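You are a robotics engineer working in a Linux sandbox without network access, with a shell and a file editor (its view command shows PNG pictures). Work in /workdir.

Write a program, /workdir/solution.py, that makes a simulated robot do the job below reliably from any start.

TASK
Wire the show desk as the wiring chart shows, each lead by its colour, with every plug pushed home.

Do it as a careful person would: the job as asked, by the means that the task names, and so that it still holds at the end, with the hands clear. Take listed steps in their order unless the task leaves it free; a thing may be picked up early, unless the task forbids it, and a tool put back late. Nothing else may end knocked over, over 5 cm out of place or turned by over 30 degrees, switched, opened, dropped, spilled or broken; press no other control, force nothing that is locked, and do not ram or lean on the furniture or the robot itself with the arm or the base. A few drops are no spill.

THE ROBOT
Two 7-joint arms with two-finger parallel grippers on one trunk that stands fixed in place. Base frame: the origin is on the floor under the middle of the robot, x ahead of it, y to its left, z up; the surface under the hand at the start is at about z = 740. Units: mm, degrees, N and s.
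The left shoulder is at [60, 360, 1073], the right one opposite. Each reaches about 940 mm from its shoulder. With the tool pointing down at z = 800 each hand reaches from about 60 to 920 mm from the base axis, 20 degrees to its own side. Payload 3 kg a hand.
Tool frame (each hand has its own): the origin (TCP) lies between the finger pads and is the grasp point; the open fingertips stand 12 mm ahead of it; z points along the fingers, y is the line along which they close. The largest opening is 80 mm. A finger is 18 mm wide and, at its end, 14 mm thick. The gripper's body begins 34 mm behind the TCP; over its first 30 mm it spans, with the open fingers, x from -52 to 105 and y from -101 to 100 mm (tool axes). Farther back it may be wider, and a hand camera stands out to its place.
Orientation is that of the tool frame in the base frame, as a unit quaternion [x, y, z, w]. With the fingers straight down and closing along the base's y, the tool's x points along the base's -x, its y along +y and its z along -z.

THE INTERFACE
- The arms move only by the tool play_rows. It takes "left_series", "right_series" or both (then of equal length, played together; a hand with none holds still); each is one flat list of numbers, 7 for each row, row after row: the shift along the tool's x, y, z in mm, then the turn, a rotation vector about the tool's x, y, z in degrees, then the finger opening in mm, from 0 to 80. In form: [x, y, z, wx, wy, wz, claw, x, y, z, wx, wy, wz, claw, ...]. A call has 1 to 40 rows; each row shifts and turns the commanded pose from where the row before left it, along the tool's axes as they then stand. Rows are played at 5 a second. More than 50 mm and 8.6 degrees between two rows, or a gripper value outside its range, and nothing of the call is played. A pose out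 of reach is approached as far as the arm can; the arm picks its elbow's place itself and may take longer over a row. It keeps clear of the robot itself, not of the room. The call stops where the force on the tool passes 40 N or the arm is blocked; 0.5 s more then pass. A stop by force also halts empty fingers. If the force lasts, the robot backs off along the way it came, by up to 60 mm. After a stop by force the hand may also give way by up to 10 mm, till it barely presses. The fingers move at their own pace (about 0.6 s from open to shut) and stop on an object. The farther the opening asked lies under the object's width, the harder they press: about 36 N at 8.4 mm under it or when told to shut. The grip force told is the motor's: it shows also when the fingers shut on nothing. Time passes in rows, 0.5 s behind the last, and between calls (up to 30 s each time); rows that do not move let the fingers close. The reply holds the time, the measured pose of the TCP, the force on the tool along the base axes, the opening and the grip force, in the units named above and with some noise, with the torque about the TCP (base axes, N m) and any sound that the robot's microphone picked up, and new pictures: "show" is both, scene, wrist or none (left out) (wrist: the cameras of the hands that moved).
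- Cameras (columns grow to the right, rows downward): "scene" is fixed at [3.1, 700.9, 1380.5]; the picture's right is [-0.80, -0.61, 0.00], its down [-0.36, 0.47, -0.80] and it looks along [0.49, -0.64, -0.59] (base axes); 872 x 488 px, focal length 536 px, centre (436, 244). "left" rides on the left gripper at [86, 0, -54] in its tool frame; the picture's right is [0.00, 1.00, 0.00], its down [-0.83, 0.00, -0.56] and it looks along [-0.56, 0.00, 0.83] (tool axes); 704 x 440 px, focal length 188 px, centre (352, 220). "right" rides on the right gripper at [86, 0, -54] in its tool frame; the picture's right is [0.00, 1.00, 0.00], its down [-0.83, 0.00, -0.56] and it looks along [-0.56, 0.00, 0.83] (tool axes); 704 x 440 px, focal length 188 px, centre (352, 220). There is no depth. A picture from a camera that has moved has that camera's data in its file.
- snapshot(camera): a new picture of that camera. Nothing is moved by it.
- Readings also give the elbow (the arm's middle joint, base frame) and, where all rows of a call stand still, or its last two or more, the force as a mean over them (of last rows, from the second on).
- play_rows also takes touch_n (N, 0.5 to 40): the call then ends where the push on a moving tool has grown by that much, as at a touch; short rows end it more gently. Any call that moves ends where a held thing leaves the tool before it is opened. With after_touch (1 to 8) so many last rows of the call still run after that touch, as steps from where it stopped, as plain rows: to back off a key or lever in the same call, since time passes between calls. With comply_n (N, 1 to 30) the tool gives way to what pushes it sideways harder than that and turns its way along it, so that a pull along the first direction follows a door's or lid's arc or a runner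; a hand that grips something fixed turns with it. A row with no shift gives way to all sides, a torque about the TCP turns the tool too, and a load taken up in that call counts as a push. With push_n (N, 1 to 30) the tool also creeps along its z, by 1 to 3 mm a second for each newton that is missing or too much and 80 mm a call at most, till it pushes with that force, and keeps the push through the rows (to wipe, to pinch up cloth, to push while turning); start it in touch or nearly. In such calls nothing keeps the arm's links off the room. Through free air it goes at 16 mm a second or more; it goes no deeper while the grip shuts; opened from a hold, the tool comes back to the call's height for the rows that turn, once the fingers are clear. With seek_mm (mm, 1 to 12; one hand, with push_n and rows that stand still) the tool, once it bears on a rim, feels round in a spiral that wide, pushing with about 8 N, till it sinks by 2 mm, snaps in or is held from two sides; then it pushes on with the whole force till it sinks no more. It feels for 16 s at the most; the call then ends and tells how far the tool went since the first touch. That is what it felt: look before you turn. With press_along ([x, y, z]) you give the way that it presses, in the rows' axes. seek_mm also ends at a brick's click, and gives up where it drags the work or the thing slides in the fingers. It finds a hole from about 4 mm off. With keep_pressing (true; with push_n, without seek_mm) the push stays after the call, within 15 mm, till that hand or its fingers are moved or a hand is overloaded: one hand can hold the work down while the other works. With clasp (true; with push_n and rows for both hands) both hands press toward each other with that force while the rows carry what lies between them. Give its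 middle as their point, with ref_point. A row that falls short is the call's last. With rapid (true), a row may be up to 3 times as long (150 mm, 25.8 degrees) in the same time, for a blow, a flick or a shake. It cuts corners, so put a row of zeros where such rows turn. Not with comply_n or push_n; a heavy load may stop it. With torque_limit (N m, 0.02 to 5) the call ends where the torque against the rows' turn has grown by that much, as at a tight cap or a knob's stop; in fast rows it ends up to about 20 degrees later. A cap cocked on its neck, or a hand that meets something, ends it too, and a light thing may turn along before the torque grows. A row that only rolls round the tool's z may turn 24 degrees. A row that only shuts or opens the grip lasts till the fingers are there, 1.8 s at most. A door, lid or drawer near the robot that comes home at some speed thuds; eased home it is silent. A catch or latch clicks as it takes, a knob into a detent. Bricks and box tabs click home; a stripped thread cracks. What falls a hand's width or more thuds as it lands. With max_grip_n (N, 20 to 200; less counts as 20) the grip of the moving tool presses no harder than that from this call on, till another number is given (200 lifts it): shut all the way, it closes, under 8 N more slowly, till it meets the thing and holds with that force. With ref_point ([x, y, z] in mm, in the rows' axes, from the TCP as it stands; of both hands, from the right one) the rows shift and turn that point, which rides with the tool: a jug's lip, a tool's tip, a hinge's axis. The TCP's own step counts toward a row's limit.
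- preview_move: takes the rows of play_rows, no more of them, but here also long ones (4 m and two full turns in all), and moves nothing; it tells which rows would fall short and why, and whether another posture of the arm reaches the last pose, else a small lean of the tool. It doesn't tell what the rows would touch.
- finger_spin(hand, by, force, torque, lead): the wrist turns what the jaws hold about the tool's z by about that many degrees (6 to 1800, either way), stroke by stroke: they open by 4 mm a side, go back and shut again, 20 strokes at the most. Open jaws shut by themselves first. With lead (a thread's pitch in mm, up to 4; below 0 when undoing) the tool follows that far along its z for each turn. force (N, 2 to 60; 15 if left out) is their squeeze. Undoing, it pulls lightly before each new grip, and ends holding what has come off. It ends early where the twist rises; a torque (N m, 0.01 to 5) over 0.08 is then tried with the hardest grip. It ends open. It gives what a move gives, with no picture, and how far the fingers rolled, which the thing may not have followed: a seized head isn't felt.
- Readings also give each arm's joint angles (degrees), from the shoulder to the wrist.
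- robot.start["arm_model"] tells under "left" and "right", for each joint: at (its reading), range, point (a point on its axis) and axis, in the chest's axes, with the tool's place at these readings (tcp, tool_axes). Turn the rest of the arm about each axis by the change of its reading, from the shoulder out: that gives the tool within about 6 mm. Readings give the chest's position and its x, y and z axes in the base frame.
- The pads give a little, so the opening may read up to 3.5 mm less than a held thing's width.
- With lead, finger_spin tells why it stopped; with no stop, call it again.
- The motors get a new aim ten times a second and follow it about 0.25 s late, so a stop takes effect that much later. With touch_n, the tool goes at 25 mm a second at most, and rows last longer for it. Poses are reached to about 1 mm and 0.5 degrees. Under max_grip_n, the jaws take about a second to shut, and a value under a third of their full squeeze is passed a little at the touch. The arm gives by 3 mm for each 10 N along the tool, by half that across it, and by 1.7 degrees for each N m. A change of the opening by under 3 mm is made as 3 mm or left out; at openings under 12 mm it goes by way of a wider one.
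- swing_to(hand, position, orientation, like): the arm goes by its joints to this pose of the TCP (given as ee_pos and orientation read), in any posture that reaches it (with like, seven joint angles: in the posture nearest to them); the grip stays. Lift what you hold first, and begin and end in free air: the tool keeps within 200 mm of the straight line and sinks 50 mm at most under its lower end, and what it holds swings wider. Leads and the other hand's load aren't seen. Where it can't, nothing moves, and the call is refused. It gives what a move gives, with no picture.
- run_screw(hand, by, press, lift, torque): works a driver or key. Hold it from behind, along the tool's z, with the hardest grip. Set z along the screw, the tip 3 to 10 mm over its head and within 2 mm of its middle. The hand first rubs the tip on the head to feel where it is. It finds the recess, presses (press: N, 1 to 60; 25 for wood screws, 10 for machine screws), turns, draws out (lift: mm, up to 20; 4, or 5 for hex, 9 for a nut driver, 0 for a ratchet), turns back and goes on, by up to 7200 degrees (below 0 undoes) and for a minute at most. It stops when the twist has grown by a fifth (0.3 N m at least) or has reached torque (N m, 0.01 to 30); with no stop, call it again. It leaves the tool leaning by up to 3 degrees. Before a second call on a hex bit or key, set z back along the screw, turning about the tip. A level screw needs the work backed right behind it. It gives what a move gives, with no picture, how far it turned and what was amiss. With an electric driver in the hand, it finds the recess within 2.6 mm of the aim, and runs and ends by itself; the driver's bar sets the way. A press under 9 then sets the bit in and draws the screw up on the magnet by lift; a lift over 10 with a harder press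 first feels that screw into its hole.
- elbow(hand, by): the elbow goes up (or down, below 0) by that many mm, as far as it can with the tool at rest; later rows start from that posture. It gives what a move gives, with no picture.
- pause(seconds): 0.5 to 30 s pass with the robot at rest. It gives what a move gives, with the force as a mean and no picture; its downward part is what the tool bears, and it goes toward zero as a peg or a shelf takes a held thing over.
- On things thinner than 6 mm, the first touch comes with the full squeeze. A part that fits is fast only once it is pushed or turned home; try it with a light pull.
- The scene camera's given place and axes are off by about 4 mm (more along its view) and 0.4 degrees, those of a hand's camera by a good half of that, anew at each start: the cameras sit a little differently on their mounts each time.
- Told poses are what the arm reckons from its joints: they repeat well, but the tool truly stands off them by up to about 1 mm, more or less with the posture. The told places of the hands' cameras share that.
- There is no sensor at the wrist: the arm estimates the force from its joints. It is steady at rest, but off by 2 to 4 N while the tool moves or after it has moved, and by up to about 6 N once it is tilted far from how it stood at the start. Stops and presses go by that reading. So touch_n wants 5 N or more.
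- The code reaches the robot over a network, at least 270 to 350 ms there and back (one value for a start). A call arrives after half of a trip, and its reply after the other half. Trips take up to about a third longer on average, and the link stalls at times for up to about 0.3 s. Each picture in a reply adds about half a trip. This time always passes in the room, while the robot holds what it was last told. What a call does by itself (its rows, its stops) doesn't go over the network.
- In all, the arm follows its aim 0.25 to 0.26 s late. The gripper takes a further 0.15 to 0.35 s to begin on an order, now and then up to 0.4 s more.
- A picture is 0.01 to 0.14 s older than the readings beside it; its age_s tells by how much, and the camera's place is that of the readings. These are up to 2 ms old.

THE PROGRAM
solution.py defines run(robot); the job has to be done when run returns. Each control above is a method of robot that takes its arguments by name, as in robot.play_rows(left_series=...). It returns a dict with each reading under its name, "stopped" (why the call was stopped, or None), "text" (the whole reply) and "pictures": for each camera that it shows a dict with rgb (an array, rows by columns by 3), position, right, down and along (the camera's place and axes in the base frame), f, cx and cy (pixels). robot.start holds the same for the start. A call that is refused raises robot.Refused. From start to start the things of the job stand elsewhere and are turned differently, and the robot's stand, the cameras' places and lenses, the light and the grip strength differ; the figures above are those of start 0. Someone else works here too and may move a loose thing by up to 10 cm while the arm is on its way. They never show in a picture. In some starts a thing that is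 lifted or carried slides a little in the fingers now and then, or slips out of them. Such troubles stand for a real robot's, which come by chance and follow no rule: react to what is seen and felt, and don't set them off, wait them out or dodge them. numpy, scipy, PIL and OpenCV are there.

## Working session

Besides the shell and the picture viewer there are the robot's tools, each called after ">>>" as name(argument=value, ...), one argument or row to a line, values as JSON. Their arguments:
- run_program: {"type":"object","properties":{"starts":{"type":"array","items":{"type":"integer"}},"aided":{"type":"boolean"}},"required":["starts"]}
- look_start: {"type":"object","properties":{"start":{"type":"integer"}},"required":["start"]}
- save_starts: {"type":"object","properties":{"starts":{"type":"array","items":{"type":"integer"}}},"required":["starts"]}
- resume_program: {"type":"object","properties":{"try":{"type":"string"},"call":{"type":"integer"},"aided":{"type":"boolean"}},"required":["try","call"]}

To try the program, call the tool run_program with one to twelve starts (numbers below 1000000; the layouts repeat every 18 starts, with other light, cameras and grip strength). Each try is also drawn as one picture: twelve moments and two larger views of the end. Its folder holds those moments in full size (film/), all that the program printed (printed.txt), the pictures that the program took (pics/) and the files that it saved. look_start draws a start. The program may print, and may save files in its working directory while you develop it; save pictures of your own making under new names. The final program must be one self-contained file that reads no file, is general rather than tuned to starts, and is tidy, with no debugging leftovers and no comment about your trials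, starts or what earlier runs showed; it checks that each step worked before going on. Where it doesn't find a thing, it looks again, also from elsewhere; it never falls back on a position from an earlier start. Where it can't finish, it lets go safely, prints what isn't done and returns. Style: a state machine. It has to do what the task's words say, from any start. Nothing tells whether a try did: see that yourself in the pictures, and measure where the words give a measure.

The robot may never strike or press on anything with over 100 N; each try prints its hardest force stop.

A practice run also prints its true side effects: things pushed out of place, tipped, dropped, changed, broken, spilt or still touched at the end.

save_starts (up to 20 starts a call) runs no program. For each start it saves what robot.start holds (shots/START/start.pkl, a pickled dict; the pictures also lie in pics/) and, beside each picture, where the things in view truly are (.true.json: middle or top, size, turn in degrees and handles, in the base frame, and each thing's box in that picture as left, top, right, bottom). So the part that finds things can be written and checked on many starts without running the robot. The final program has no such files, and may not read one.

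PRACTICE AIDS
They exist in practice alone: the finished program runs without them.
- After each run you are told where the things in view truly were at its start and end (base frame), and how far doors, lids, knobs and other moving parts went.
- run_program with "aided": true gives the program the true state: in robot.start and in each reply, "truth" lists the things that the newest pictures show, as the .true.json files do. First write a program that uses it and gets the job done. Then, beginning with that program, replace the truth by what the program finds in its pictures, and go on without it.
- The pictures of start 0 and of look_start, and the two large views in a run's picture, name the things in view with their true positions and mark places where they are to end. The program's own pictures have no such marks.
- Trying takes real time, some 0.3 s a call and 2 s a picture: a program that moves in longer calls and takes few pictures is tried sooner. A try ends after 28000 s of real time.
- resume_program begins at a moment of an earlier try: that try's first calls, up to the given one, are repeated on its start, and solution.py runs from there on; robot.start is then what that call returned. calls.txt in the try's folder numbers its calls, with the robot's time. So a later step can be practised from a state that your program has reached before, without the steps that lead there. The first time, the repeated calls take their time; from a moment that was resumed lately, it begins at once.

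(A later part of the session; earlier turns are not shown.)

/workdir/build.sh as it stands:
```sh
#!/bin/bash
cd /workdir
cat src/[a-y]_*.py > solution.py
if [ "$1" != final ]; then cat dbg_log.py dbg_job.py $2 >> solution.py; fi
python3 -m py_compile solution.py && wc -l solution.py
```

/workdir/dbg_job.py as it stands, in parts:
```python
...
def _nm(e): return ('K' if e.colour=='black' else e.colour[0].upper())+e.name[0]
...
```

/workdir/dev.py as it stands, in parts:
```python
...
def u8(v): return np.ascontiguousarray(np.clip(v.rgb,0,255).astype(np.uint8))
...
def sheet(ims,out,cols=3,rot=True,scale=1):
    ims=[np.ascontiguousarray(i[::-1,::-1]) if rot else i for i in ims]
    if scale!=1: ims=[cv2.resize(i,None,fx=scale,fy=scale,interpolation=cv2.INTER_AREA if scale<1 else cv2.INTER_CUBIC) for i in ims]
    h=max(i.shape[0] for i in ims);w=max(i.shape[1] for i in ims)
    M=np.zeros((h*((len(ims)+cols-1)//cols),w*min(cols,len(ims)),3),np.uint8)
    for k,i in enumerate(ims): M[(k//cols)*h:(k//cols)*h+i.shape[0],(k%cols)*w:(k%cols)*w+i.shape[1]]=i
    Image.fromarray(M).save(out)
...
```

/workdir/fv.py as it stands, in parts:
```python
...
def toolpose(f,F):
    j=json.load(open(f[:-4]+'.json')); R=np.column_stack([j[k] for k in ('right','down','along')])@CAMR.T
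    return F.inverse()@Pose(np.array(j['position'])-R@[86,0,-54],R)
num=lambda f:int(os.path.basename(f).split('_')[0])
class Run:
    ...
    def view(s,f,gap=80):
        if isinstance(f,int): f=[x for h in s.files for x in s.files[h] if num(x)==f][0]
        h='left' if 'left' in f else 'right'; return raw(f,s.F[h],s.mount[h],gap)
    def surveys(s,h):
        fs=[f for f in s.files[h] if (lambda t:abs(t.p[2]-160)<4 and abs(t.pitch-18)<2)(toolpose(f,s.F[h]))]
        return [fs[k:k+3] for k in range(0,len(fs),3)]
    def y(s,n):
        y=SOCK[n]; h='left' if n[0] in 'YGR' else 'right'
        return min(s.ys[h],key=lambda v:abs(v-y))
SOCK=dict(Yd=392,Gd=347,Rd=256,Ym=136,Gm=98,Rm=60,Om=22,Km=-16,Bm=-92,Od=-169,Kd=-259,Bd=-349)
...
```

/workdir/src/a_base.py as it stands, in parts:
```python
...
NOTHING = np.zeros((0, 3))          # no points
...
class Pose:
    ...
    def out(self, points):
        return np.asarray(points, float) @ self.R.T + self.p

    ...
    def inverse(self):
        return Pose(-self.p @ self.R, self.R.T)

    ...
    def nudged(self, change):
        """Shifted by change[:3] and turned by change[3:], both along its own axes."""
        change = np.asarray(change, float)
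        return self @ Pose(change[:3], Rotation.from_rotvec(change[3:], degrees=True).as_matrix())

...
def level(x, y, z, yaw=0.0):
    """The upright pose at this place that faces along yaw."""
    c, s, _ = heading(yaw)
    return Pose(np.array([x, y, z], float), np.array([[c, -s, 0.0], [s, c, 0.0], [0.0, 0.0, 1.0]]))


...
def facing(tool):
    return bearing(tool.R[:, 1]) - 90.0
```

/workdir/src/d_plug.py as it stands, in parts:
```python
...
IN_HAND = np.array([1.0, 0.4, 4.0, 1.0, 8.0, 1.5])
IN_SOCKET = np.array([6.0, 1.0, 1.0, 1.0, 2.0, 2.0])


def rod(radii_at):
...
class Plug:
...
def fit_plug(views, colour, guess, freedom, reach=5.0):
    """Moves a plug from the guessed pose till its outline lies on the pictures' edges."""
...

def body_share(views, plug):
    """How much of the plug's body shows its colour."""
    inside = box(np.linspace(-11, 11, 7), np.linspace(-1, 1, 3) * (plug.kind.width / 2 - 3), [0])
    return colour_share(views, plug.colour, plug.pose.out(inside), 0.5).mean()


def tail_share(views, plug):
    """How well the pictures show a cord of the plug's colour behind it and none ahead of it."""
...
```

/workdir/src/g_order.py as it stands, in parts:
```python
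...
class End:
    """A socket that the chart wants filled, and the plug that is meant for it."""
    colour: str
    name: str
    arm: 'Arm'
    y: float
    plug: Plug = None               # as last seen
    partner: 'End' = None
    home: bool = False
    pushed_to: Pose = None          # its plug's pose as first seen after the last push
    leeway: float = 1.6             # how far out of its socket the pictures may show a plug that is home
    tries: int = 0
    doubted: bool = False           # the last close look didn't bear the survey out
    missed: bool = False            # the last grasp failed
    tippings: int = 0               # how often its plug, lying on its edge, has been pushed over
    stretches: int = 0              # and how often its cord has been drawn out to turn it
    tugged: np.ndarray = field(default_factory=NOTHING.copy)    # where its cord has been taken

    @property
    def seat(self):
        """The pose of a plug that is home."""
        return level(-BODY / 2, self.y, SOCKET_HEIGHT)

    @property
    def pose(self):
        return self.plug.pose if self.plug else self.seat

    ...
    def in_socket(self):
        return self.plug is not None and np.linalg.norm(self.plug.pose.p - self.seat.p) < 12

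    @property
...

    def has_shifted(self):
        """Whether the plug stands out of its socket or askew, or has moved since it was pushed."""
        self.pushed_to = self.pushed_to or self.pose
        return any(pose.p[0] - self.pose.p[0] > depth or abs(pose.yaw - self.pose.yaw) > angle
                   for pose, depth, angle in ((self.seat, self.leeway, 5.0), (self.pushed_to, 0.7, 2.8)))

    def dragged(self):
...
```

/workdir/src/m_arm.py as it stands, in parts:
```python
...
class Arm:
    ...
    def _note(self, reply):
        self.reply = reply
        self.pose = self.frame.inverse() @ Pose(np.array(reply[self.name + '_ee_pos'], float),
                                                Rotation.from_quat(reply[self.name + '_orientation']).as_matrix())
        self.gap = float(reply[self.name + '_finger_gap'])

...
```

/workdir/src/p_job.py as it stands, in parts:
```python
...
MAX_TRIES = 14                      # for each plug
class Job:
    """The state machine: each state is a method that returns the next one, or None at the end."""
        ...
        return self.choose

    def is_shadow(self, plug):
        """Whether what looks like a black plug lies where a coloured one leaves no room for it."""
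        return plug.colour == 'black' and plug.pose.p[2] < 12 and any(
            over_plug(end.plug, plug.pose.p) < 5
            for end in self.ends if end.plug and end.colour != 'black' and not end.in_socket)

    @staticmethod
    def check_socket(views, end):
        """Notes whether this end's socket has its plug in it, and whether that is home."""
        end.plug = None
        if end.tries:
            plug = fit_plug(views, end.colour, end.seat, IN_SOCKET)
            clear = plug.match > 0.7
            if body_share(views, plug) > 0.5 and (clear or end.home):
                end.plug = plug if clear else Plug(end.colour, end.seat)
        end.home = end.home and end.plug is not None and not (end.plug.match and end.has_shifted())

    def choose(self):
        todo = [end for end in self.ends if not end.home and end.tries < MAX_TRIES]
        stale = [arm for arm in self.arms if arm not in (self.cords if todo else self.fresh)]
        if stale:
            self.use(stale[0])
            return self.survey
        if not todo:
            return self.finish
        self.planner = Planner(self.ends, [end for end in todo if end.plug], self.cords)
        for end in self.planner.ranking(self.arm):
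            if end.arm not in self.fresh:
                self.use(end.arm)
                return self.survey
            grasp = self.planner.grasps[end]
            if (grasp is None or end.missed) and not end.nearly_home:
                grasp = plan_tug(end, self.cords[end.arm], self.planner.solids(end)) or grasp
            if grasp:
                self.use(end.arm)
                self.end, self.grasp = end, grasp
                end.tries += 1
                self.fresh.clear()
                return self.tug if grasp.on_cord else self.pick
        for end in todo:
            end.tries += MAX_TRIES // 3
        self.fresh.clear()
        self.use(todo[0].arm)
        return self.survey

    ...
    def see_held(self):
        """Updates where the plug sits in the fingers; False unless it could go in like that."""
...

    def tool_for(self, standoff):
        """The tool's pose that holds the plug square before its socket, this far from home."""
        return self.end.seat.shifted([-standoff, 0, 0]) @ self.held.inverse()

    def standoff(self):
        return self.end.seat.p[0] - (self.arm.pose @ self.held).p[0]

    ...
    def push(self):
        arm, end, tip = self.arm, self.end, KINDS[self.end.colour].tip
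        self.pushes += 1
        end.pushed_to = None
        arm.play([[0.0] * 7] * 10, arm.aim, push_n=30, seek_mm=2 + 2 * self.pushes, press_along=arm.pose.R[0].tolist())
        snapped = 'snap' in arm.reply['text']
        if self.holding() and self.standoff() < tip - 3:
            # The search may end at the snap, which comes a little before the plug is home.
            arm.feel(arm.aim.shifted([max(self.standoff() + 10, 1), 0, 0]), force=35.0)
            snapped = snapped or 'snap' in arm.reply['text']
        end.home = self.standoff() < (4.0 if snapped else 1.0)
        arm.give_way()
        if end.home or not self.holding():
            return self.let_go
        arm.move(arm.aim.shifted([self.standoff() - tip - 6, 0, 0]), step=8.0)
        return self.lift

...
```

View /workdir/v/a.png

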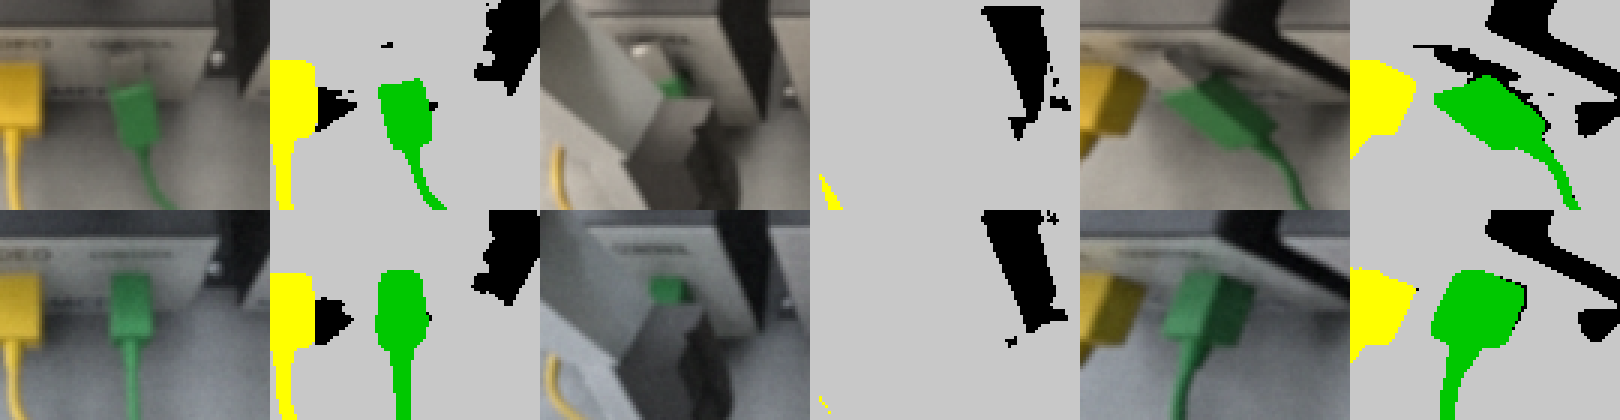

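```bash
cd /workdir && cat > t_seq.py <<'EOF'
from fv import *
r=Run(sys.argv[1]); lo,hi=int(sys.argv[2]),int(sys.argv[3]); out=[]
for f in sorted(r.files['left']+r.files['right'],key=num):
    if not lo<=num(f)<=hi: continue
    h='left' if 'left' in f else 'right'; t=toolpose(f,r.F[h])
    if abs(t.p[2]-160)<4: out.append(h[0].upper()); continue
    out.append(f' {num(f)}{"c" if abs(t.pitch-25)<2 else "h"}({t.p[0]:.0f},{t.p[1]:.0f},{t.p[2]:.0f},y{facing(t):.0f},t{-t.pitch:.0f}) ')
print(''.join(out))
EOF
python3 t_seq.py 051_start60017 50 2000; python3 t_seq.py 051_start60007 150 260; cat > t_gd2.py <<'EOF'
from fv import *
r=Run('051_start60017'); seat=level(-14,r.y('Gd'),32)
for fs in r.surveys('left'):
    if num(fs[0])<430: continue
    V=[r.view(f) for f in fs]
    p=fit_plug(V,'green',seat,IN_SOCKET); d=seat.inverse()@p.pose
    print(num(fs[0]),d.p,Rotation.from_matrix(d.R).as_rotvec(degrees=True),'m %.2f'%(p.match))
EOF
python3 t_gd2.py
```

```text
RRRLLL 70h(-51,349,63,y1,t6)  75c(-110,93,81,y0,t-25) LLLLLL 115h(-98,324,64,y45,t6)  119c(-110,343,81,y0,t-25) LLL 138h(-157,227,64,y19,t8)  145c(-111,387,81,y0,t-25) LLLLLLLLLRRR 213h(-98,-128,65,y-18,t7)  217c(-108,16,81,y0,t-25) RRR 235h(-113,-182,65,y-46,t10)  239c(-108,-175,81,y-0,t-25) RRR 258h(-66,-347,65,y-7,t8)  262c(-109,-355,82,y0,t-25) RRR 280h(-59,-287,65,y-6,t8)  284c(-109,-97,81,y0,t-25) RRR 301h(-117,-59,64,y-18,t7)  307c(-109,-264,82,y-0,t-25) RRRRRRRRR 345h(-125,-87,65,y44,t7)  351c(-109,-22,82,y0,t-25) RRRLLLLLL 397h(-219,319,64,y-106,t7)  403c(-111,133,82,y-0,t-25) LLLLLLLLLLLL 452h(-17,344,68,y-2,t1) LLLLLLLLL 481h(-16,344,69,y-3,t9) LLLLLLLLL 510h(-17,388,71,y0,t9) LLLLLLLLL 539h(-17,344,69,y-2,t0) LLLLLL 562h(-18,343,70,y-3,t8) LLLLLLLLL 591h(-17,343,69,y-2,t9) LLLLLLLLL 620h(-17,344,68,y-2,t-0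) LLLLLLLLL 649h(-22,94,70,y-0,t6) LLLLLLLLL 678h(-17,343,68,y-1,t1) LLLLLLLLL 707h(-18,344,69,y-2,t8) LLLLLLLLL 736h(-16,343,69,y-2,t8) LLLLLLLLL 764h(-16,344,69,y-2,t9) LLLLLLLLL 793h(-17,389,71,y-0,t9) LLLLLLLLL 822h(-16,343,69,y-2,t8) LLLLLLLLL 851h(-17,388,71,y-1,t7) LLLLLL 873h(-18,344,70,y-3,t8) LLLLLL 896h(-17,389,71,y2,t8) LLLLLLLLL 940h(-229,280,64,y-95,t13)  944c(-111,56,80,y-0,t-25) LLL 961h(-209,179,64,y20,t7)  965c(-111,252,81,y-0,t-25) LLLRRR
LLLLLL 183h(-192,331,63,y7,t6)  187c(-110,97,80,y0,t-25) LLL 205h(-158,351,63,y-6,t7)  209c(-110,346,81,y-0,t-25) LLLRRR 235h(-92,-68,65,y-22,t8)  239c(-109,-262,82,y-0,t-25) RRR 256h(-70,-23,64,y31,t12) 
433 [0.3 0.4 0.6] [3.7 1.  0.7] m 0.96
439 [-0.1  0.7  1. ] [-0.4 -0.1 -2.2] m 0.99
445 [0.6 1.  0.4] [-0.5 -1.2 -2.4] m 1.00
462 [0.2 0.3 1.2] [3.4 2.  0.8] m 1.00
468 [-0.3  0.6  1.5] [-0.2  0.1 -2.6] m 0.97
475 [0.8 1.2 0.3] [-0.9 -1.3 -3. ] m 0.98
492 [0.1 0.1 1.6] [4.5 2.7 1. ] m 1.00
498 [-0.   0.5  1.2] [-0.3  0.5 -1.7] m 0.98
504 [0.5 1.1 0.8] [-0.7  0.2 -2.2] m 1.00
521 [0.2 0.1 1. ] [3.9 2.2 1.1] m 0.98
527 [-0.1  0.5  1.2] [-0.2  0.3 -2.1] m 1.00
533 [0.5 1.  0.4] [-0.8 -0.1 -1.6] m 0.97
550 [0.4 0.3 1. ] [3.8 2.  1.1] m 0.97
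556 [-0.1  0.6  1.1] [-0.6  0.  -2.6] m 0.98
572 [0.3 0.3 1.1] [4.2 1.2 0.7] m 0.99
579 [-0.   0.5  0.9] [-0.5 -0.6 -3.2] m 0.97
585 [0.4 1.  0.4] [-0.9 -1.1 -2.2] m 0.99
601 [0.1 0.3 1.6] [4.  2.2 0.5] m 0.99
608 [-0.2  0.4  1.7] [-0.5  0.2 -2.6] m 0.98
614 [0.5 1.1 0.6] [-1.5  0.  -1.7] m 0.99
630 [0.2 0.3 1.1] [3.3 2.  1. ] m 0.99
637 [-0.4  0.5  1.3] [-0.4 -0.2 -2.7] m 0.97
643 [0.5 0.9 0.4] [-0.7 -0.6 -2.3] m 1.00
659 [0.3 0.3 0.9] [3.4 2.3 1.5] m 0.99
666 [0.1 0.5 0.8] [-0.4  0.7 -1.5] m 0.99
672 [0.6 1.  0.3] [-1.  -1.1 -1.5] m 0.99
688 [0.  0.5 1.1] [3.9 2.6 0.9] m 0.99
694 [-0.4  0.7  1.5] [-0.4  0.6 -2.5] m 0.97
701 [0.3 1.3 0.5] [-0.7 -0.3 -2.3] m 0.98
717 [0.3 0.7 1.1] [3.6 2.1 0.8] m 1.00
723 [-0.   0.8  1.1] [-0.3  0.7 -2.3] m 0.99
729 [0.8 1.2 0.4] [-0.8 -0.3 -2.3] m 1.00
746 [0.1 0.3 0.9] [4.6 1.7 0.9] m 1.00
752 [-0.2  0.5  1.1] [-0.5 -1.1 -3.1] m 0.98
758 [0.6 1.1 0.1] [-0.6 -0.8 -1.6] m 1.00
775 [0.1 0.1 1.5] [4.3 2.6 0.5] m 1.00
781 [-0.2  0.8  1.3] [-0.3  0.7 -2.7] m 0.96
787 [0.3 1.3 0.6] [-0.8  0.6 -1.5] m 0.98
803 [0.3 0.3 1.5] [3.3 2.5 1.1] m 1.00
810 [-0.1  0.7  1.4] [-0.5  0.4 -2.8] m 0.98
816 [0.4 0.9 0.6] [-1.1  0.  -2. ] m 0.98
832 [0.5 0.6 0.8] [3.4 1.8 0.8] m 0.96
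838 [0.2 0.7 1. ] [-0.7 -0.2 -2.1] m 0.96
844 [0.3 1.2 0.1] [-1.1 -0.7 -1.8] m 0.99
861 [0.2 0.5 1.1] [4.3 1.9 1.1] m 0.98
867 [-0.2  0.8  1. ] [-0.6 -0.2 -2.5] m 1.00
883 [0.2 0.3 1.1] [4.2 2.  1. ] m 1.00
890 [-0.   0.6  1.4] [-0.5 -0.1 -3.1] m 0.97
906 [0.3 0.2 0.8] [3.7 1.8 1. ] m 0.99
912 [-0.   0.7  1. ] [-0.3 -0.9 -2.6] m 0.99
931 [0.4 0.3 1.1] [3.3 1.1 1.1] m 0.99
955 [0.3 0.4 0.8] [3.6 1.4 1.1] m 1.00
975 [0.2 0.3 0.9] [4.2 1.5 0.6] m 1.00
```

```bash
cd /workdir && cat runs/051_start60007/pics/209_left.json; echo; cat runs/051_start60007/pics/220_left.json | head -c 600; echo; sed -n 180,200p runs/051_start60007/calls.txt | tr '\n' ';'; cat mk_resume.py; python3 -c "
from fv import *
r=Run('051_start60007'); q=Run('051_start60017')
sheet([u8(r.view(n)) for n in (205,209,220)]+[u8(q.view(n)) for n in (433,435,437)],'v/a.png',cols=3,scale=0.85)"
```

```text
{"position": [428.9, 202.2, 906.3], "right": [0.0015, 1.0, 0.0028], "down": [0.9873, -0.0019, 0.1587], "along": [0.1587, 0.0026, -0.9873], "f": 187.6, "cx": 352.0, "cy": 220.0, "age_s": 0.014}
{"position": [483.5, 217.8, 978.5], "right": [0.0022, 1.0, -0.0037], "down": [0.9604, -0.0011, 0.2788], "along": [0.2788, -0.0042, -0.9604], "f": 187.6, "cx": 352.0, "cy": 220.0, "age_s": 0.033}
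180 396.8 s play_rows;181 399.1 s swing_to;182 401.5 s play_rows;183 403.9 s swing_to;184 405.9 s play_rows;185 408.3 s swing_to;186 409.6 s play_rows;187 413.6 s swing_to;188 415.6 s swing_to;189 416.8 s play_rows;190 418.7 s swing_to;191 420.0 s play_rows;192 421.9 s swing_to;193 423.1 s play_rows;194 427.8 s swing_to;195 429.7 s play_rows;196 432.8 s play_rows;197 434.5 s play_rows;198 436.4 s play_rows;199 439.4 s play_rows;200 441.7 s play_rows;# mk_resume.py run time [exp.py]: builds solution.py so that it goes on from the survey that ended at that time
import sys,json,re,os
run,t=sys.argv[1],float(sys.argv[2])
V=[json.loads(l) for l in open(f'runs/{run}/views.jsonl')]; L=open(f'runs/{run}/log.txt').read().split('\n')
arms={h:[(v['frame'],v['mount']) for v in V if v['hand']==h][-1] for h in('left','right')}
sy={n:float(y) for n,y in re.findall(r'([A-Z][md])(-?[0-9.]+)',[l for l in L if 'find_sockets' in l and 'survey' in l][0])}
home=set()
for l in L:
    m=re.match(r'([0-9.]+) (survey|choose|push)',l)
    if not m or float(m.group(1))>t+.01: continue
    if m.group(2)=='survey':
        for n,v in re.findall(r'([A-Z][md])([(=?])',l.split('|')[0]): (home.add if v=='=' else home.discard)(n)
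    if m.group(2)=='choose': cur=l.split()[2]
    if m.group(2)=='push' and 'let_go' in l: home.add(cur)
hand=[l.split()[1] for l in open(f'runs/{run}/joints.txt') if float(l.split()[0])<=t+.01][-1]
open('v/resume.py','w').write(f'''
def _restore(self):
    CN=dict(Y='yellow',G='green',R='red',O='orange',K='black',B='blue')
    for a in self.arms:
        fr,mo={arms}[a.name]; a.frame=level(*fr); a.mount=np.array(mo); a._note(self.robot.start); a.aim=a.pose
    for c in 'YGROKB':
        p=[End(CN[c],n,self.arms[c in 'OKB'],{sy}[c+n[0]]) for n in ('mixer','device')]; p[0].partner,p[1].partner=p[1],p[0]; self.ends+=p
    for e in self.ends:
        if _nm(e) in {sorted(home)}: e.home=True; e.tries=1; e.plug=Plug(e.colour,e.seat)
    self.arm=self.arms[{hand=='r'}]
    return getattr(self,START[0])
START=['survey']
Job.find_desk=_restore
'''+(open(sys.argv[3]).read() if sys.argv[3:] else ''))
os.system('./build.sh dbg v/resume.py')
print([l[:90] for l in open(f'runs/{run}/calls.txt') if f'{t:.1f}' in l],sorted(home),hand)
```

View /workdir/v/a.png

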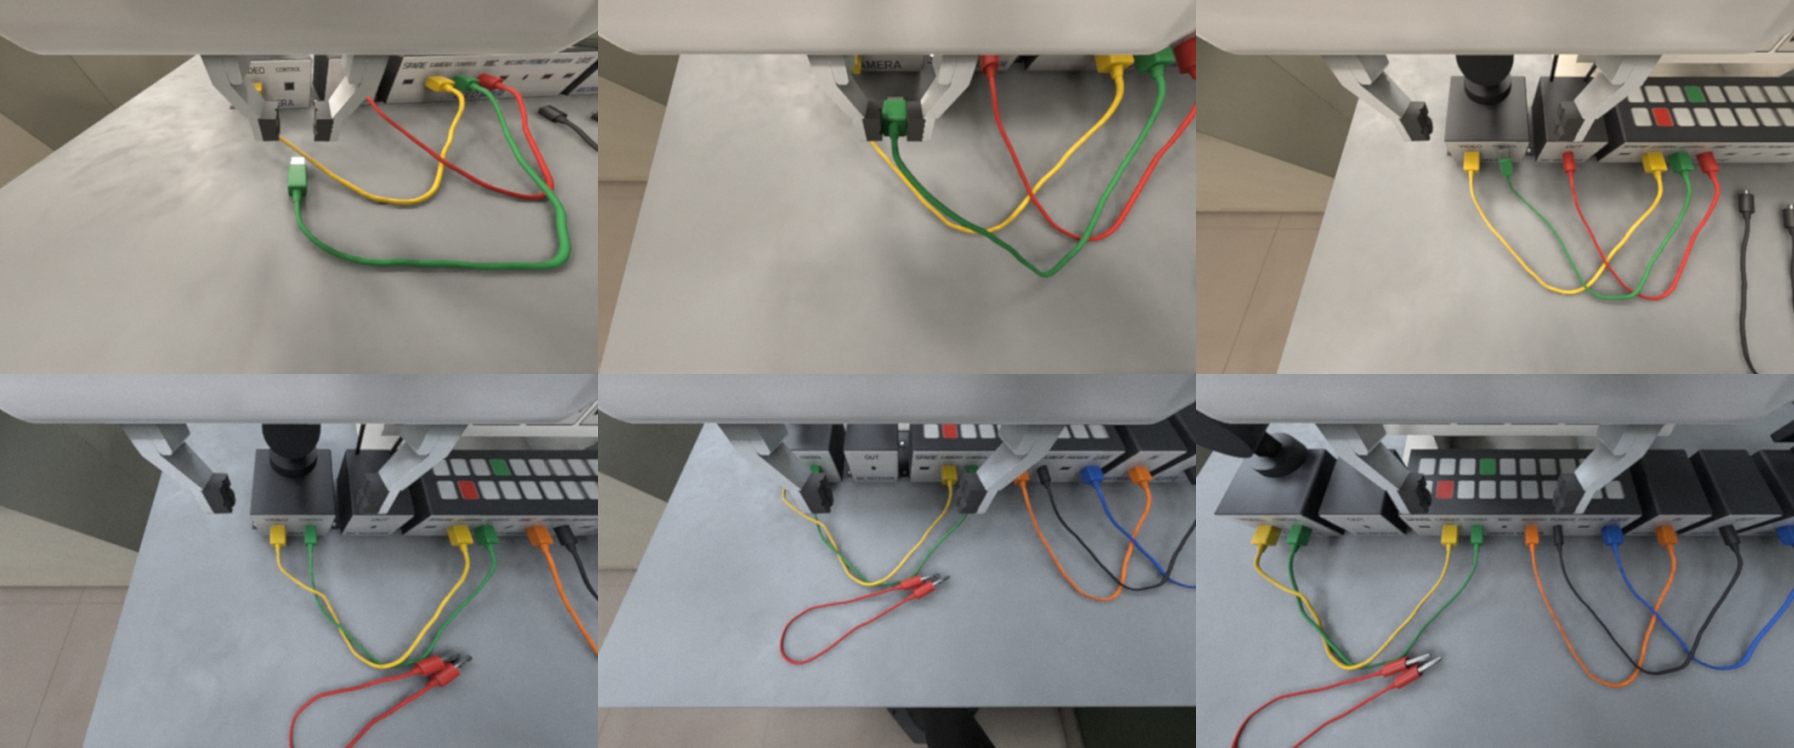

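```bash
cd /workdir && sed -n 168,180p runs/051_start60007/calls.txt | tr '\n' ';'; echo; python3 - <<'EOF'
import glob,re,collections
n=collections.Counter()
for f in sorted(glob.glob('/workdir/runs/0[23][0-9]_*/log.txt')):
    if int(f.split('/')[3][:3])<26: continue
    L=open(f).read().split('\n'); buf=[]; prev=''
    for k,l in enumerate(L):
        if l.startswith(' '): buf.append(l); continue
        if ' push tcp' in l:
            snap=any('snap' in b for b in buf); so=float(re.search(r'standoff (-?[0-9.]+)',l).group(1)); sq='square_up' in prev.split('->')[0]
            n[('snap' if snap else 'silent','re-push' if sq else 'first','home' if so<(4 if snap else 1) else 'not')]+=1
            if not snap and not sq and so<1: print(f.split('/')[3],l[:120])
        buf=[]; prev=l
print(n)
M=collections.defaultdict(list)
for f in sorted(glob.glob('/workdir/runs/03[29]_*/log.txt')):
    for l in open(f):
        if ' survey v' in l:
            for c,dx,m,s in re.findall(r'([a-z]{3})([+-][0-9.]+)/([0-9.]+)/([0-9.]+)',l):
                if float(s)>.5: M[c].append(float(m))
import numpy as np
for c,m in M.items(): print(c,len(m),np.sort(m)[:8],np.median(m))
EOF
cat > t_lean.py <<'EOF'
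from fv import *
r=Run('051_start60007'); seat=level(-14,r.y('Gd'),32)
V=[r.view(n) for n in (220,223,225)]
for fr in ([6,6,6,10,15,12],):
  for pitch in (-40,-20,0,20):
    for yaw in (-15,0,15):
        t=time.time()
        p=fit_plug(V,'green',seat.nudged([-5,0,pitch/10,0,pitch,yaw]),np.array(fr,float)); d=seat.inverse()@p.pose
        print(pitch,yaw,d.p,Rotation.from_matrix(d.R).as_rotvec(degrees=True),'m %.2f share %.2f tail %.2f'%(p.match,body_share(V,p),tail_share(V,p)),round(time.time()-t,2))
EOF
python3 t_lean.py
```

```text
168 368.6 s play_rows;169 372.3 s play_rows;170 373.9 s play_rows;171 375.8 s play_rows;172 377.8 s play_rows;173 380.2 s play_rows;174 382.8 s play_rows;175 384.0 s play_rows;176 391.3 s play_rows;177 392.7 s play_rows;178 393.7 s play_rows;179 395.2 s play_rows;180 396.8 s play_rows;
032_start111 505.6 push tcp [ -13.  -261.7   49.3] yaw -0.3 tilt 6.2 gap 0.0 standoff -8.7 -> let_go
032_start133 542.2 push tcp [ -14.  -264.4   47.8] yaw 0.4 tilt 7.4 gap 11.6 standoff -4.3 -> let_go
Counter({('snap', 'first', 'home'): 432, ('silent', 're-push', 'home'): 16, ('silent', 'first', 'home'): 2, ('snap', 're-push', 'home'): 2, ('silent', 'first', 'not'): 1})
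gre 360 [0.94 0.95 0.95 0.95 0.95 0.96 0.96 0.97] 1.0
yel 308 [0.9  0.92 0.92 0.92 0.93 0.93 0.93 0.93] 1.0
red 242 [0.93 0.94 0.95 0.95 0.96 0.97 0.97 0.97] 1.0
bla 281 [0.73 0.73 0.74 0.75 0.75 0.75 0.76 0.76] 0.94
ora 319 [0.92 0.92 0.94 0.95 0.95 0.95 0.95 0.95] 1.0
blu 183 [0.88 0.88 0.92 0.94 0.95 0.96 0.96 0.97] 1.0
-40 -15 [-3.7 -1.8 -3.3] [ 12.2 -54.6  21.2] m 0.88 share 1.00 tail 0.79 0.35
-40 0 [-3.7 -1.8 -3.3] [ 12.  -54.6  21. ] m 0.88 share 1.00 tail 0.79 0.03
-40 15 [-3.7 -1.8 -3.3] [ 12.1 -54.6  21.2] m 0.89 share 1.00 tail 0.79 0.02
-20 -15 [-3.7 -1.8 -3.3] [ 12.1 -54.7  21. ] m 0.89 share 1.00 tail 0.79 0.03
-20 0 [-3.7 -1.8 -3.3] [ 11.8 -54.3  21.2] m 0.87 share 1.00 tail 0.80 0.03
-20 15 [-3.7 -1.8 -3.3] [ 12.2 -54.5  21.3] m 0.86 share 1.00 tail 0.79 0.03
0 -15 [-6.9 -1.   5.7] [-9.7 34.7  8.2] m 0.54 share 0.85 tail 0.37 0.03
0 0 [-6.2 -1.6  1. ] [ 9.7  7.4 12.4] m 0.68 share 0.92 tail 0.37 0.02
0 15 [-3.5 -1.7 -3.1] [ 11.6 -53.2  21.6] m 0.90 share 1.00 tail 0.81 0.03
20 -15 [-6.5 -0.9  5.6] [-3.2 42.6  3.8] m 0.43 share 0.85 tail 0.32 0.03
20 0 [-6.7 -0.8  6.4] [-11.3  39.6   7.1] m 0.57 share 0.85 tail 0.34 0.02
20 15 [-6.6 -0.9  6. ] [-8.6 38.9  7.5] m 0.52 share 0.85 tail 0.33 0.02
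```

```bash
cd /workdir && python3 - <<'EOF'
def sub(p,old,new):
    s=open(p).read(); assert s.count(old)==1,(p,old); open(p,'w').write(s.replace(old,new))
sub('src/d_plug.py',"IN_SOCKET = np.array([6.0, 1.0, 1.0, 1.0, 2.0, 2.0])\n","IN_SOCKET = np.array([6.0, 1.0, 1.0, 1.0, 2.0, 2.0])\nON_PANEL = np.array([6.0, 6.0, 6.0, 10.0, 15.0, 12.0])\n")
sub('src/d_plug.py','''def body_share(views, plug):''','''def fit_at_socket(views, colour, seat):
    """The plug in this seat or, where that fits poorly, one that hangs out of it or leans on the panel."""
    plug = fit_plug(views, colour, seat, IN_SOCKET)
    if plug.match > 0.7:
        return plug
    askew = max((fit_plug(views, colour, seat.nudged([-5, 0, dip / 10, 0, dip, yaw]), ON_PANEL)
                 for dip in (-45, -20, 20) for yaw in (-15, 15)), key=lambda other: other.match)
    return askew if askew.match > max(plug.match + 0.15, 0.7) else plug


def body_share(views, plug):''')
sub('src/g_order.py','''    pushed_to: Pose = None          # its plug's pose as first seen after the last push
''','')
sub('src/g_order.py','''    tugged: np.ndarray = field(default_factory=NOTHING.copy)    # where its cord has been taken
''','''    tugged: np.ndarray = field(default_factory=NOTHING.copy)    # where its cord has been taken
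    pushed_to: dict = field(default_factory=dict)   # its plug's pose after the last push, as seen from each vantage
''')
sub('src/g_order.py','''        return self.plug is not None and np.linalg.norm(self.plug.pose.p - self.seat.p) < 12
''','''        return self.plug is not None and np.linalg.norm(self.pose.p - self.seat.p) < 12 and abs(self.pose.pitch) < 18
''')
sub('src/g_order.py','''    def has_shifted(self):
        """Whether the plug stands out of its socket or askew, or has moved since it was pushed."""
        self.pushed_to = self.pushed_to or self.pose
        return any(pose.p[0] - self.pose.p[0] > depth or abs(pose.yaw - self.pose.yaw) > angle
                   for pose, depth, angle in ((self.seat, self.leeway, 5.0), (self.pushed_to, 0.7, 2.8)))
''','''    def has_shifted(self, vantage):
        """Whether the plug stands out of its socket or askew, or has moved since it was first seen from here."""
        first = self.pushed_to.setdefault(vantage, self.pose)
        return any(pose.p[0] - self.pose.p[0] > depth or abs(pose.yaw - self.pose.yaw) > angle
                   for pose, depth, angle in ((self.seat, self.leeway, 3.2 * self.leeway), (first, 0.7, 2.8)))
''')
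s=open('src/p_job.py').read()
old=s[s.index("    @staticmethod\n    def check_socket"):s.index("    def choose(self):")]
sub('src/p_job.py',old,'''    def check_socket(self, views, end):
        """Notes whether this end's socket has its plug in it, and whether that is home."""
        end.plug = None
        if end.tries:
            plug = fit_at_socket(views, end.colour, end.seat)
            shows = body_share(views, plug) > 0.5
            if shows and plug.match > 0.7:
                end.plug = plug
            elif shows and end.home and np.linalg.norm(plug.pose.p - end.seat.p) < 4:
                end.plug = Plug(end.colour, end.seat)
        end.home = end.home and end.in_socket and not (end.plug.match and end.has_shifted(self.searches))

''')
sub('src/p_job.py',"        end.pushed_to = None\n","        end.pushed_to.clear()\n")
sub('src/p_job.py',"        end.home = self.standoff() < (4.0 if snapped else 1.0)\n","        end.home = self.standoff() < 4.0 if snapped else self.standoff() < 1.0 and self.held_level()\n")
sub('src/p_job.py','''    def tool_for(self, standoff):''','''    def held_level(self):
        """Whether the plug still lies level: one that is pushed against the panel may swivel in the fingers."""
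        return self.see_held() and abs((self.arm.pose @ self.held).pitch) < 10

    def tool_for(self, standoff):''')
EOF
cat > mk_resume2.py <<'EOF'
# mk_resume2.py run hand homes [exp.py]
from fv import *
r=Run(sys.argv[1]); hand=sys.argv[2]; home=sys.argv[3].split(',')
arms={h:([float(x) for x in (*r.F[h].p,r.F[h].yaw)],r.mount[h].tolist()) for h in r.F}; sy={n:float(r.y(n)) for n in SOCK}
open('v/resume.py','w').write(f'''
def _restore(self):
    CN=dict(Y='yellow',G='green',R='red',O='orange',K='black',B='blue')
    for a in self.arms:
        fr,mo={arms}[a.name]; a.frame=level(*fr); a.mount=np.array(mo); a._note(self.robot.start); a.aim=a.pose
    for c in 'YGROKB':
        p=[End(CN[c],n,self.arms[c in 'OKB'],{sy}[c+n[0]]) for n in ('mixer','device')]; p[0].partner,p[1].partner=p[1],p[0]; self.ends+=p
    for e in self.ends:
        if _nm(e) in {home}: e.home=True; e.tries=1; e.plug=Plug(e.colour,e.seat)
        if _nm(e)[0] in SKIP[0]: e.tries=MAX_TRIES
    self.arm=self.arms[{hand=='r'}]
    return getattr(self,START[0])
START=['survey']; SKIP=['{"OKB" if hand=="l" else "YGR"}']
Job.find_desk=_restore
'''+(open(sys.argv[4]).read() if sys.argv[4:] else ''))
os.system('./build.sh dbg v/resume.py')
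EOF
python3 mk_resume2.py 051_start60007 l Ym,Yd,Gm,Gd,Rm,Rd
```

```text
1692 solution.py
```

>>> resume_program(
  try="051_start60007",
  call=180,
)

```text
start 60007: the program ran to its end; ended at 1018 s after 250 calls; force stops 0; side effects: none; picture: runs/052_start60007/film.png
truly, at the start (base frame, mm): yellow lead middle [374.0, 105.0, 744.0]; yellow plug middle [503.0, 102.0, 746.0], turned -109.0 degrees; yellow plug middle [485.0, 43.0, 746.0], turned -103.0 degrees; green lead middle [356.0, 136.0, 745.0]; green plug middle [441.0, 231.0, 747.0], turned -57.0 degrees; green plug middle [479.0, 186.0, 747.0], turned -56.0 degrees; red lead middle [383.0, -40.0, 743.0]; red plug middle [513.0, -28.0, 747.0], turned -98.0 degrees; red plug middle [505.0, -88.0, 747.0], turned -98.0 degrees; orange lead middle [401.0, -348.0, 744.0]; orange plug middle [506.0, -276.0, 745.0], turned -68.0 degrees; orange plug middle [529.0, -331.0, 745.0], turned -68.0 degrees; black lead middle [400.0, -137.0, 743.0]; black plug middle [527.0, -156.0, 746.0], turned -112.0 degrees; black plug middle [505.0, -212.0, 746.0], turned -112.0 degrees; blue lead middle [313.0, -361.0, 743.0]
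truly, at the end (base frame, mm): yellow lead middle [475.0, 120.0, 755.0]; yellow plug middle [580.0, 247.0, 772.0], turned -90.0 degrees; yellow plug middle [580.0, -10.0, 772.0], turned -90.0 degrees; green lead middle [411.0, 12.0, 749.0]; green plug middle [402.0, 183.0, 755.0], turned -38.0 degrees; green plug middle [582.0, -48.0, 772.0], turned -91.0 degrees; red lead middle [473.0, 14.0, 755.0]; red plug middle [591.0, 110.0, 772.0], turned -90.0 degrees; red plug middle [591.0, -86.0, 772.0], turned -90.0 degrees; orange lead middle [401.0, -348.0, 744.0]; orange plug middle [506.0, -276.0, 745.0], turned -68.0 degrees; orange plug middle [529.0, -331.0, 745.0], turned -68.0 degrees; black lead middle [400.0, -137.0, 743.0]; black plug middle [527.0, -156.0, 746.0], turned -112.0 degrees; black plug middle [505.0, -212.0, 746.0], turned -112.0 degrees; blue lead middle [313.0, -361.0, 743.0]
left: ['Gd', 'Om', 'Od', 'Km', 'Kd', 'Bm', 'Bd']
```

```bash
cd /workdir; d=$(ls -d runs/* | tail -1); echo $d; cut -c1-230 $d/log.txt
```

```text
runs/052_start60007
396.8 _restore -> survey
409.6 survey v0 Ym= Yd= Gm= Gd(-18,343,28.6,22,0.91) Rm= Rd= | yel-0.1/0.99/1.00 yel+0.5/0.96/1.00 gre-0.0/1.00/1.00 gre-6.6/0.52/0.86 red-0.0/0.98/1.00 red+0.0/0.97/1.00 cpu 1.3 -> choose
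396.8 choose cpu 0.0 -> survey
423.3 survey v3 Om(-88,-132,5.9,22,1.00) Od(-66,-188,6.0,22,1.00) Km(-68,-15,7.4,-31,0.73) Kd(-90,-68,6.3,-21,0.92) Bm(-157,-248,7.0,-24,0.94) Bd(-183,-299,6.4,-26,0.94) | ora+0.0/0.00/0.00 ora+0.0/0.00/0.00 bla+0.8/0.12/0.01 bla-
413.6 choose Gd try2 at [-19.4 342.8  35.6] yaw 4 tilt 16 gap 32 cost 0.30 UNDER | Gd:0.3 cpu 0.0 -> pick
     fit hover [ 0.6 -0.   0. ] [-11.2   0.2  -1.5] m 1.00 v 6
437.1 pick tcp [-19.8 342.9  36. ] yaw 3.8 tilt 16.0 gap 16.0 -> lift
     fit hand [ 2.7  0.6 -4.3] [-0.3 -6.3 -0.2] m 1.00 v 7
442.9 carry -> lay_down
     ! 449.1 [-192.   331.4   25.2] F [-1.0, -1.0, 2.9] gap 16.0 ["stopped in row 6 (left hand): the force on the tool changed by as much as was asked; the commanded pose now lies on the row's line"]
451.1 lay_down tcp [-192.2  331.5   24.3] yaw 51.7 tilt -5.3 gap 44.0 -> let_go
464.7 survey v8 Ym= Yd= Gm= Gd(-188,330,16.3,46,0.88) Rm= Rd= | yel+0.3/0.99/1.00 yel+0.7/1.00/1.00 gre+0.3/1.00/1.00 gre+0.0/0.00/0.00 red+0.3/0.98/1.00 red+0.5/0.99/1.00 cpu 1.7 -> choose
464.7 choose Gd try3 at [-189.7  327.6   23.3] yaw 46 tilt 16 gap 25 cost 0.00 UNDER |  cpu 0.0 -> pick
     fit hover [-0.   0.4 -0.1] [ 0.1  0.1 -5.7] m 0.83 v 11
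476.0 pick tcp [-190.4  327.4   22.6] yaw 45.8 tilt 16.1 gap 15.2 -> lift
     fit hand [ 0.7  0.4 -0.7] [-0.2 -4.2  0.6] m 0.99 v 12
487.4 carry -> lay_down
495.2 lay_down tcp [-195.   328.3   16.5] yaw 51.2 tilt -4.8 gap 44.2 -> let_go
508.5 survey v13 Ym= Yd= Gm= Gd(-194,323,16.1,47,0.88) Rm= Rd= | yel-0.1/0.99/1.00 yel+0.5/0.99/1.00 gre-0.1/1.00/1.00 gre+0.0/0.00/0.00 red+0.1/0.99/1.00 red+0.3/0.99/1.00 cpu 1.7 -> choose
508.5 choose Gd try4 at [-196.   321.4   23.1] yaw 47 tilt 16 gap 25 cost 0.00 UNDER |  cpu 0.0 -> pick
     fit hover [ 0.1  0.1 -0.1] [ 0.1  8.2 -5.6] m 0.83 v 16
519.6 pick tcp [-196.   321.2   23.3] yaw 47.1 tilt 15.8 gap 15.2 -> lift
     fit hand [ 0.7  0.4 -3.4] [-0.9 -0.   0.6] m 0.97 v 17
531.2 carry -> lay_down
539.0 lay_down tcp [-195.   358.2   19.1] yaw 58.0 tilt -4.9 gap 44.2 -> let_go
552.3 survey v18 Ym= Yd= Gm= Gd(-192,352,15.7,50,0.90) Rm= Rd= | yel+0.1/0.98/1.00 yel+0.7/0.97/1.00 gre+0.1/1.00/1.00 gre+0.0/0.00/0.00 red+0.2/0.99/1.00 red+0.4/0.98/1.00 cpu 1.5 -> choose
552.3 choose Gd try5 at [-193.5  350.2   22.7] yaw 50 tilt 16 gap 25 cost 0.00 UNDER |  cpu 0.0 -> pick
     fit hover [-0.2  0.6 -0.1] [10.2 -0.2 -3.6] m 1.00 v 21
565.0 pick tcp [-193.7  350.5   22.6] yaw 49.7 tilt 15.8 gap 15.2 -> lift
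     fit hand [ 0.6  0.1 -0.6] [-0.2 -4.   0.1] m 0.97 v 22
575.5 carry -> lay_down
     ! 582.0 [-195.4  329.9   17.1] F [-0.9, -1.1, 0.7] gap 15.2 ["stopped in row 6 (left hand): the force on the tool changed by as much as was asked; the commanded pose now lies on the row's line"]
583.6 lay_down tcp [-195.4  329.9   17.1] yaw 51.5 tilt -5.0 gap 44.2 -> let_go
597.3 survey v23 Ym= Yd= Gm= Gd(-193,326,15.7,47,0.90) Rm= Rd= | yel-0.0/0.98/1.00 yel+0.5/0.96/1.00 gre+0.1/0.99/1.00 gre+0.0/0.00/0.00 red+0.3/0.99/1.00 red+0.2/0.99/1.00 cpu 1.5 -> choose
597.3 choose Gd try6 at [-195.3  323.7   22.7] yaw 47 tilt 16 gap 25 cost 0.00 UNDER |  cpu 0.0 -> pick
     fit hover [ 0.3  0.5 -0.1] [ 4.1  8.6 -4.1] m 0.92 v 26
608.1 pick tcp [-195.9  323.9   22.4] yaw 47.4 tilt 15.9 gap 15.2 -> lift
     fit hand [ 1.1  0.2 -2.3] [ 0.4 -0.2  0.4] m 0.90 v 27
619.6 carry -> lay_down
627.2 lay_down tcp [-195.1  328.    18.8] yaw 51.2 tilt -5.1 gap 44.2 -> let_go
641.8 survey v28 Ym= Yd= Gm= Gd(-196,324,15.2,47,0.88) Rm= Rd= | yel+0.0/0.99/1.00 yel+0.6/1.00/1.00 gre+0.2/1.00/1.00 gre+0.0/0.00/0.00 red+0.2/0.97/1.00 red+0.3/1.00/1.00 cpu 1.7 -> choose
641.8 choose Gd try7 at [-197.6  321.7   22.2] yaw 47 tilt 16 gap 25 cost 0.00 UNDER |  cpu 0.0 -> pick
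     fit hover [ 0.7  0.6 -0.1] [ 4.8  8.5 -4.4] m 0.93 v 31
652.8 pick tcp [-198.1  321.6   22.3] yaw 47.4 tilt 16.1 gap 15.5 -> lift
     fit hand [0.4 0.1 2.1] [-1.3 -8.4 -0. ] m 0.98 v 32
664.4 carry -> lay_down
     ! 670.9 [-195.2  329.7   15.6] F [-2.7, -0.1, 7.2] gap 15.2 ["stopped in row 7 (left hand): the force on the tool changed by as much as was asked; the commanded pose now lies on the row's line"]
672.5 lay_down tcp [-195.3  329.7   15.6] yaw 51.4 tilt -4.8 gap 44.2 -> let_go
686.3 survey v33 Ym= Yd= Gm= Gd(-193,326,15.6,47,0.88) Rm= Rd= | yel-0.3/0.99/1.00 yel+0.4/1.00/1.00 gre-0.2/1.00/1.00 gre+0.0/0.00/0.00 red-0.1/0.99/1.00 red-0.1/0.98/1.00 cpu 1.7 -> choose
686.3 choose Gd try8 at [-194.9  324.2   22.6] yaw 47 tilt 16 gap 25 cost 0.00 UNDER |  cpu 0.0 -> pick
     fit hover [ 0.2  0.4 -0.1] [ 4.9  6.7 -4.4] m 0.92 v 36
697.5 pick tcp [-195.4  324.8   22.1] yaw 47.2 tilt 16.0 gap 15.0 -> lift
     fit hand [ 0.9  0.7 -1.7] [-0.  -0.7  0.5] m 1.00 v 37
709.0 carry -> lay_down
716.8 lay_down tcp [-195.3  329.3   17. ] yaw 51.0 tilt -5.1 gap 44.0 -> let_go
731.4 survey v38 Ym= Yd= Gm= Gd(-196,324,15.3,48,0.89) Rm= Rd= | yel-0.1/0.99/1.00 yel+0.5/1.00/1.00 gre-0.1/0.98/1.00 gre+0.0/0.00/0.00 red+0.2/1.00/1.00 red+0.1/0.98/1.00 cpu 1.8 -> choose
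731.4 choose Gd try9 at [-197.7  322.3   22.3] yaw 48 tilt 16 gap 25 cost 0.00 UNDER |  cpu 0.0 -> pick
     fit hover [ 0.3  0.3 -0.1] [ 3.8  8.7 -4. ] m 0.92 v 41
742.7 pick tcp [-198.2  322.9   21.8] yaw 48.0 tilt 15.8 gap 15.2 -> lift
     fit hand [ 0.8  0.2 -0.1] [-0.9 -1.3  0.8] m 0.97 v 42
754.3 carry -> lay_down
     ! 760.7 [-195.7  330.1   16. ] F [-0.5, -1.6, -0.2] gap 15.2 ["stopped in row 6 (left hand): the force on the tool changed by as much as was asked; the commanded pose now lies on the row's line"]
762.4 lay_down tcp [-195.6  330.1   16. ] yaw 51.1 tilt -4.9 gap 44.2 -> let_go
775.9 survey v43 Ym= Yd= Gm= Gd(-193,326,15.6,47,0.88) Rm= Rd= | yel-0.1/0.99/1.00 yel+0.4/0.97/1.00 gre-0.1/0.99/1.00 gre+0.0/0.00/0.00 red+0.1/1.00/1.00 red+0.1/0.99/1.00 cpu 1.6 -> choose
775.9 choose Gd try10 at [-195.   324.3   22.6] yaw 47 tilt 16 gap 25 cost 0.00 UNDER |  cpu 0.0 -> pick
     fit hover [ 0.1  0.4 -0.1] [ 2.8  6.8 -4.4] m 0.95 v 46
786.8 pick tcp [-195.5  324.5   22. ] yaw 47.0 tilt 16.0 gap 15.2 -> lift
     fit hand [ 0.9  0.5 -2.7] [-0.1 -1.3  0.4] m 0.96 v 47
798.3 carry -> lay_down
     ! 804.6 [-195.   329.7   20.4] F [-1.3, -0.5, 1.7] gap 15.0 ["stopped in row 6 (left hand): the force on the tool changed by as much as was asked; the commanded pose now lies on the row's line"]
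806.2 lay_down tcp [-195.   329.7   20.4] yaw 51.6 tilt -5.1 gap 44.0 -> let_go
818.5 survey v48 Ym= Yd= Gm= Gd(-194,326,14.9,47,0.87) Rm= Rd= | yel+0.0/0.97/1.00 yel+0.9/1.00/1.00 gre+0.1/1.00/1.00 gre+0.0/0.00/0.00 red+0.2/1.00/1.00 red+0.4/0.97/1.00 cpu 1.8 -> choose
818.5 choose Gd try11 at [-195.4  324.    21.9] yaw 47 tilt 16 gap 25 cost 0.00 UNDER |  cpu 0.0 -> pick
     fit hover [ 0.5  0.3 -0.1] [ 3.9  4.7 -4.1] m 0.92 v 51
829.7 pick tcp [-195.4  323.2   21.9] yaw 46.7 tilt 16.0 gap 15.2 -> lift
     fit hand [ 0.7  0.1 -2.1] [-0.9  1.2  0.5] m 0.91 v 52
841.2 carry -> lay_down
849.1 lay_down tcp [-195.3  358.2   18.8] yaw 58.0 tilt -4.9 gap 44.2 -> let_go
862.7 survey v53 Ym= Yd= Gm= Gd(-192,354,15.2,49,0.90) Rm= Rd= | yel+0.3/0.99/1.00 yel+0.8/1.00/1.00 gre+0.1/1.00/1.00 gre+0.0/0.00/0.00 red+0.3/1.00/1.00 red+0.5/0.97/1.00 cpu 1.7 -> choose
862.7 choose Gd try12 at [-193.6  351.5   22.2] yaw 49 tilt 16 gap 25 cost 0.00 UNDER |  cpu 0.0 -> pick
     fit hover [ 0.1  0.6 -0.1] [ 7.5 -0.1 -2.4] m 1.00 v 56
875.6 pick tcp [-194.   351.3   22.1] yaw 48.8 tilt 15.9 gap 15.5 -> lift
     fit hand [0.3 0.3 0.4] [-0.4 -2.8  0.2] m 0.97 v 57
886.1 carry -> lay_down
     ! 892.7 [-194.6  331.4   16.3] F [-2.0, -1.5, 1.1] gap 15.2 ["stopped in row 6 (left hand): the force on the tool changed by as much as was asked; the commanded pose now lies on the row's line"]
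894.4 lay_down tcp [-194.7  331.4   16.3] yaw 51.8 tilt -5.0 gap 44.2 -> let_go
909.3 survey v58 Ym= Yd= Gm= Gd(-193,328,15.3,47,0.90) Rm= Rd= | yel+0.1/0.99/1.00 yel+0.6/1.00/1.00 gre+0.0/1.00/1.00 gre+0.0/0.00/0.00 red+0.2/1.00/1.00 red+0.2/0.97/1.00 cpu 1.7 -> choose
909.3 choose Gd try13 at [-195.   325.6   22.3] yaw 47 tilt 16 gap 25 cost 0.00 UNDER |  cpu 0.0 -> pick
     fit hover [-0.   0.5 -0.1] [ 2.5  2.5 -3.7] m 0.95 v 61
920.4 pick tcp [-195.8  325.    21.7] yaw 47.4 tilt 16.0 gap 15.2 -> lift
     fit hand [ 0.8  0.3 -2.2] [-0.5  0.4  0.4] m 0.91 v 62
931.8 carry -> lay_down
939.5 lay_down tcp [-195.7  329.2   18.4] yaw 51.4 tilt -5.2 gap 44.0 -> let_go
954.3 survey v63 Ym= Yd= Gm= Gd(-193,327,14.8,47,0.88) Rm= Rd= | yel-0.1/0.99/1.00 yel+0.7/0.99/1.00 gre+0.0/1.00/1.00 gre+0.0/0.00/0.00 red+0.1/0.97/1.00 red+0.2/0.99/1.00 cpu 1.7 -> choose
954.3 choose Gd try14 at [-195.4  324.8   21.8] yaw 47 tilt 16 gap 25 cost 0.00 UNDER |  cpu 0.0 -> pick
     fit hover [ 0.4  0.2 -0.1] [ 2.7  2.2 -3.8] m 0.94 v 66
965.5 pick tcp [-195.8  324.6   21.3] yaw 47.0 tilt 15.8 gap 15.2 -> lift
     fit hand [ 0.9  0.1 -2.3] [-0.9  0.5  0.2] m 0.95 v 67
977.0 carry -> lay_down
984.8 lay_down tcp [-195.5  328.6   18.4] yaw 51.8 tilt -4.9 gap 44.2 -> let_go
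998.1 survey v68 Ym= Yd= Gm= Gd(-193,326,15.2,47,0.88) Rm= Rd= | yel+0.0/0.98/1.00 yel+0.5/0.99/1.00 gre+0.1/1.00/1.00 gre+0.0/0.00/0.00 red+0.2/0.94/1.00 red+0.4/0.98/1.00 cpu 1.7 -> choose
429.1 choose cpu 0.0 -> survey
1012.4 survey v71 Om(-88,-132,6.0,22,0.99) Od(-66,-188,6.2,22,1.00) Km(-69,-14,7.5,-31,0.78) Kd(-90,-68,6.5,-21,0.92) Bm(-157,-248,7.1,-24,0.94) Bd(-183,-299,6.6,-26,0.94) | ora+0.0/0.00/0.00 ora+0.0/0.00/0.00 bla-11.1/0.05/0.00 b
1012.4 choose cpu 0.0 -> finish
1018.2 finish -> None
END ['Gd', 'Om', 'Od', 'Km', 'Kd', 'Bm', 'Bd']
```

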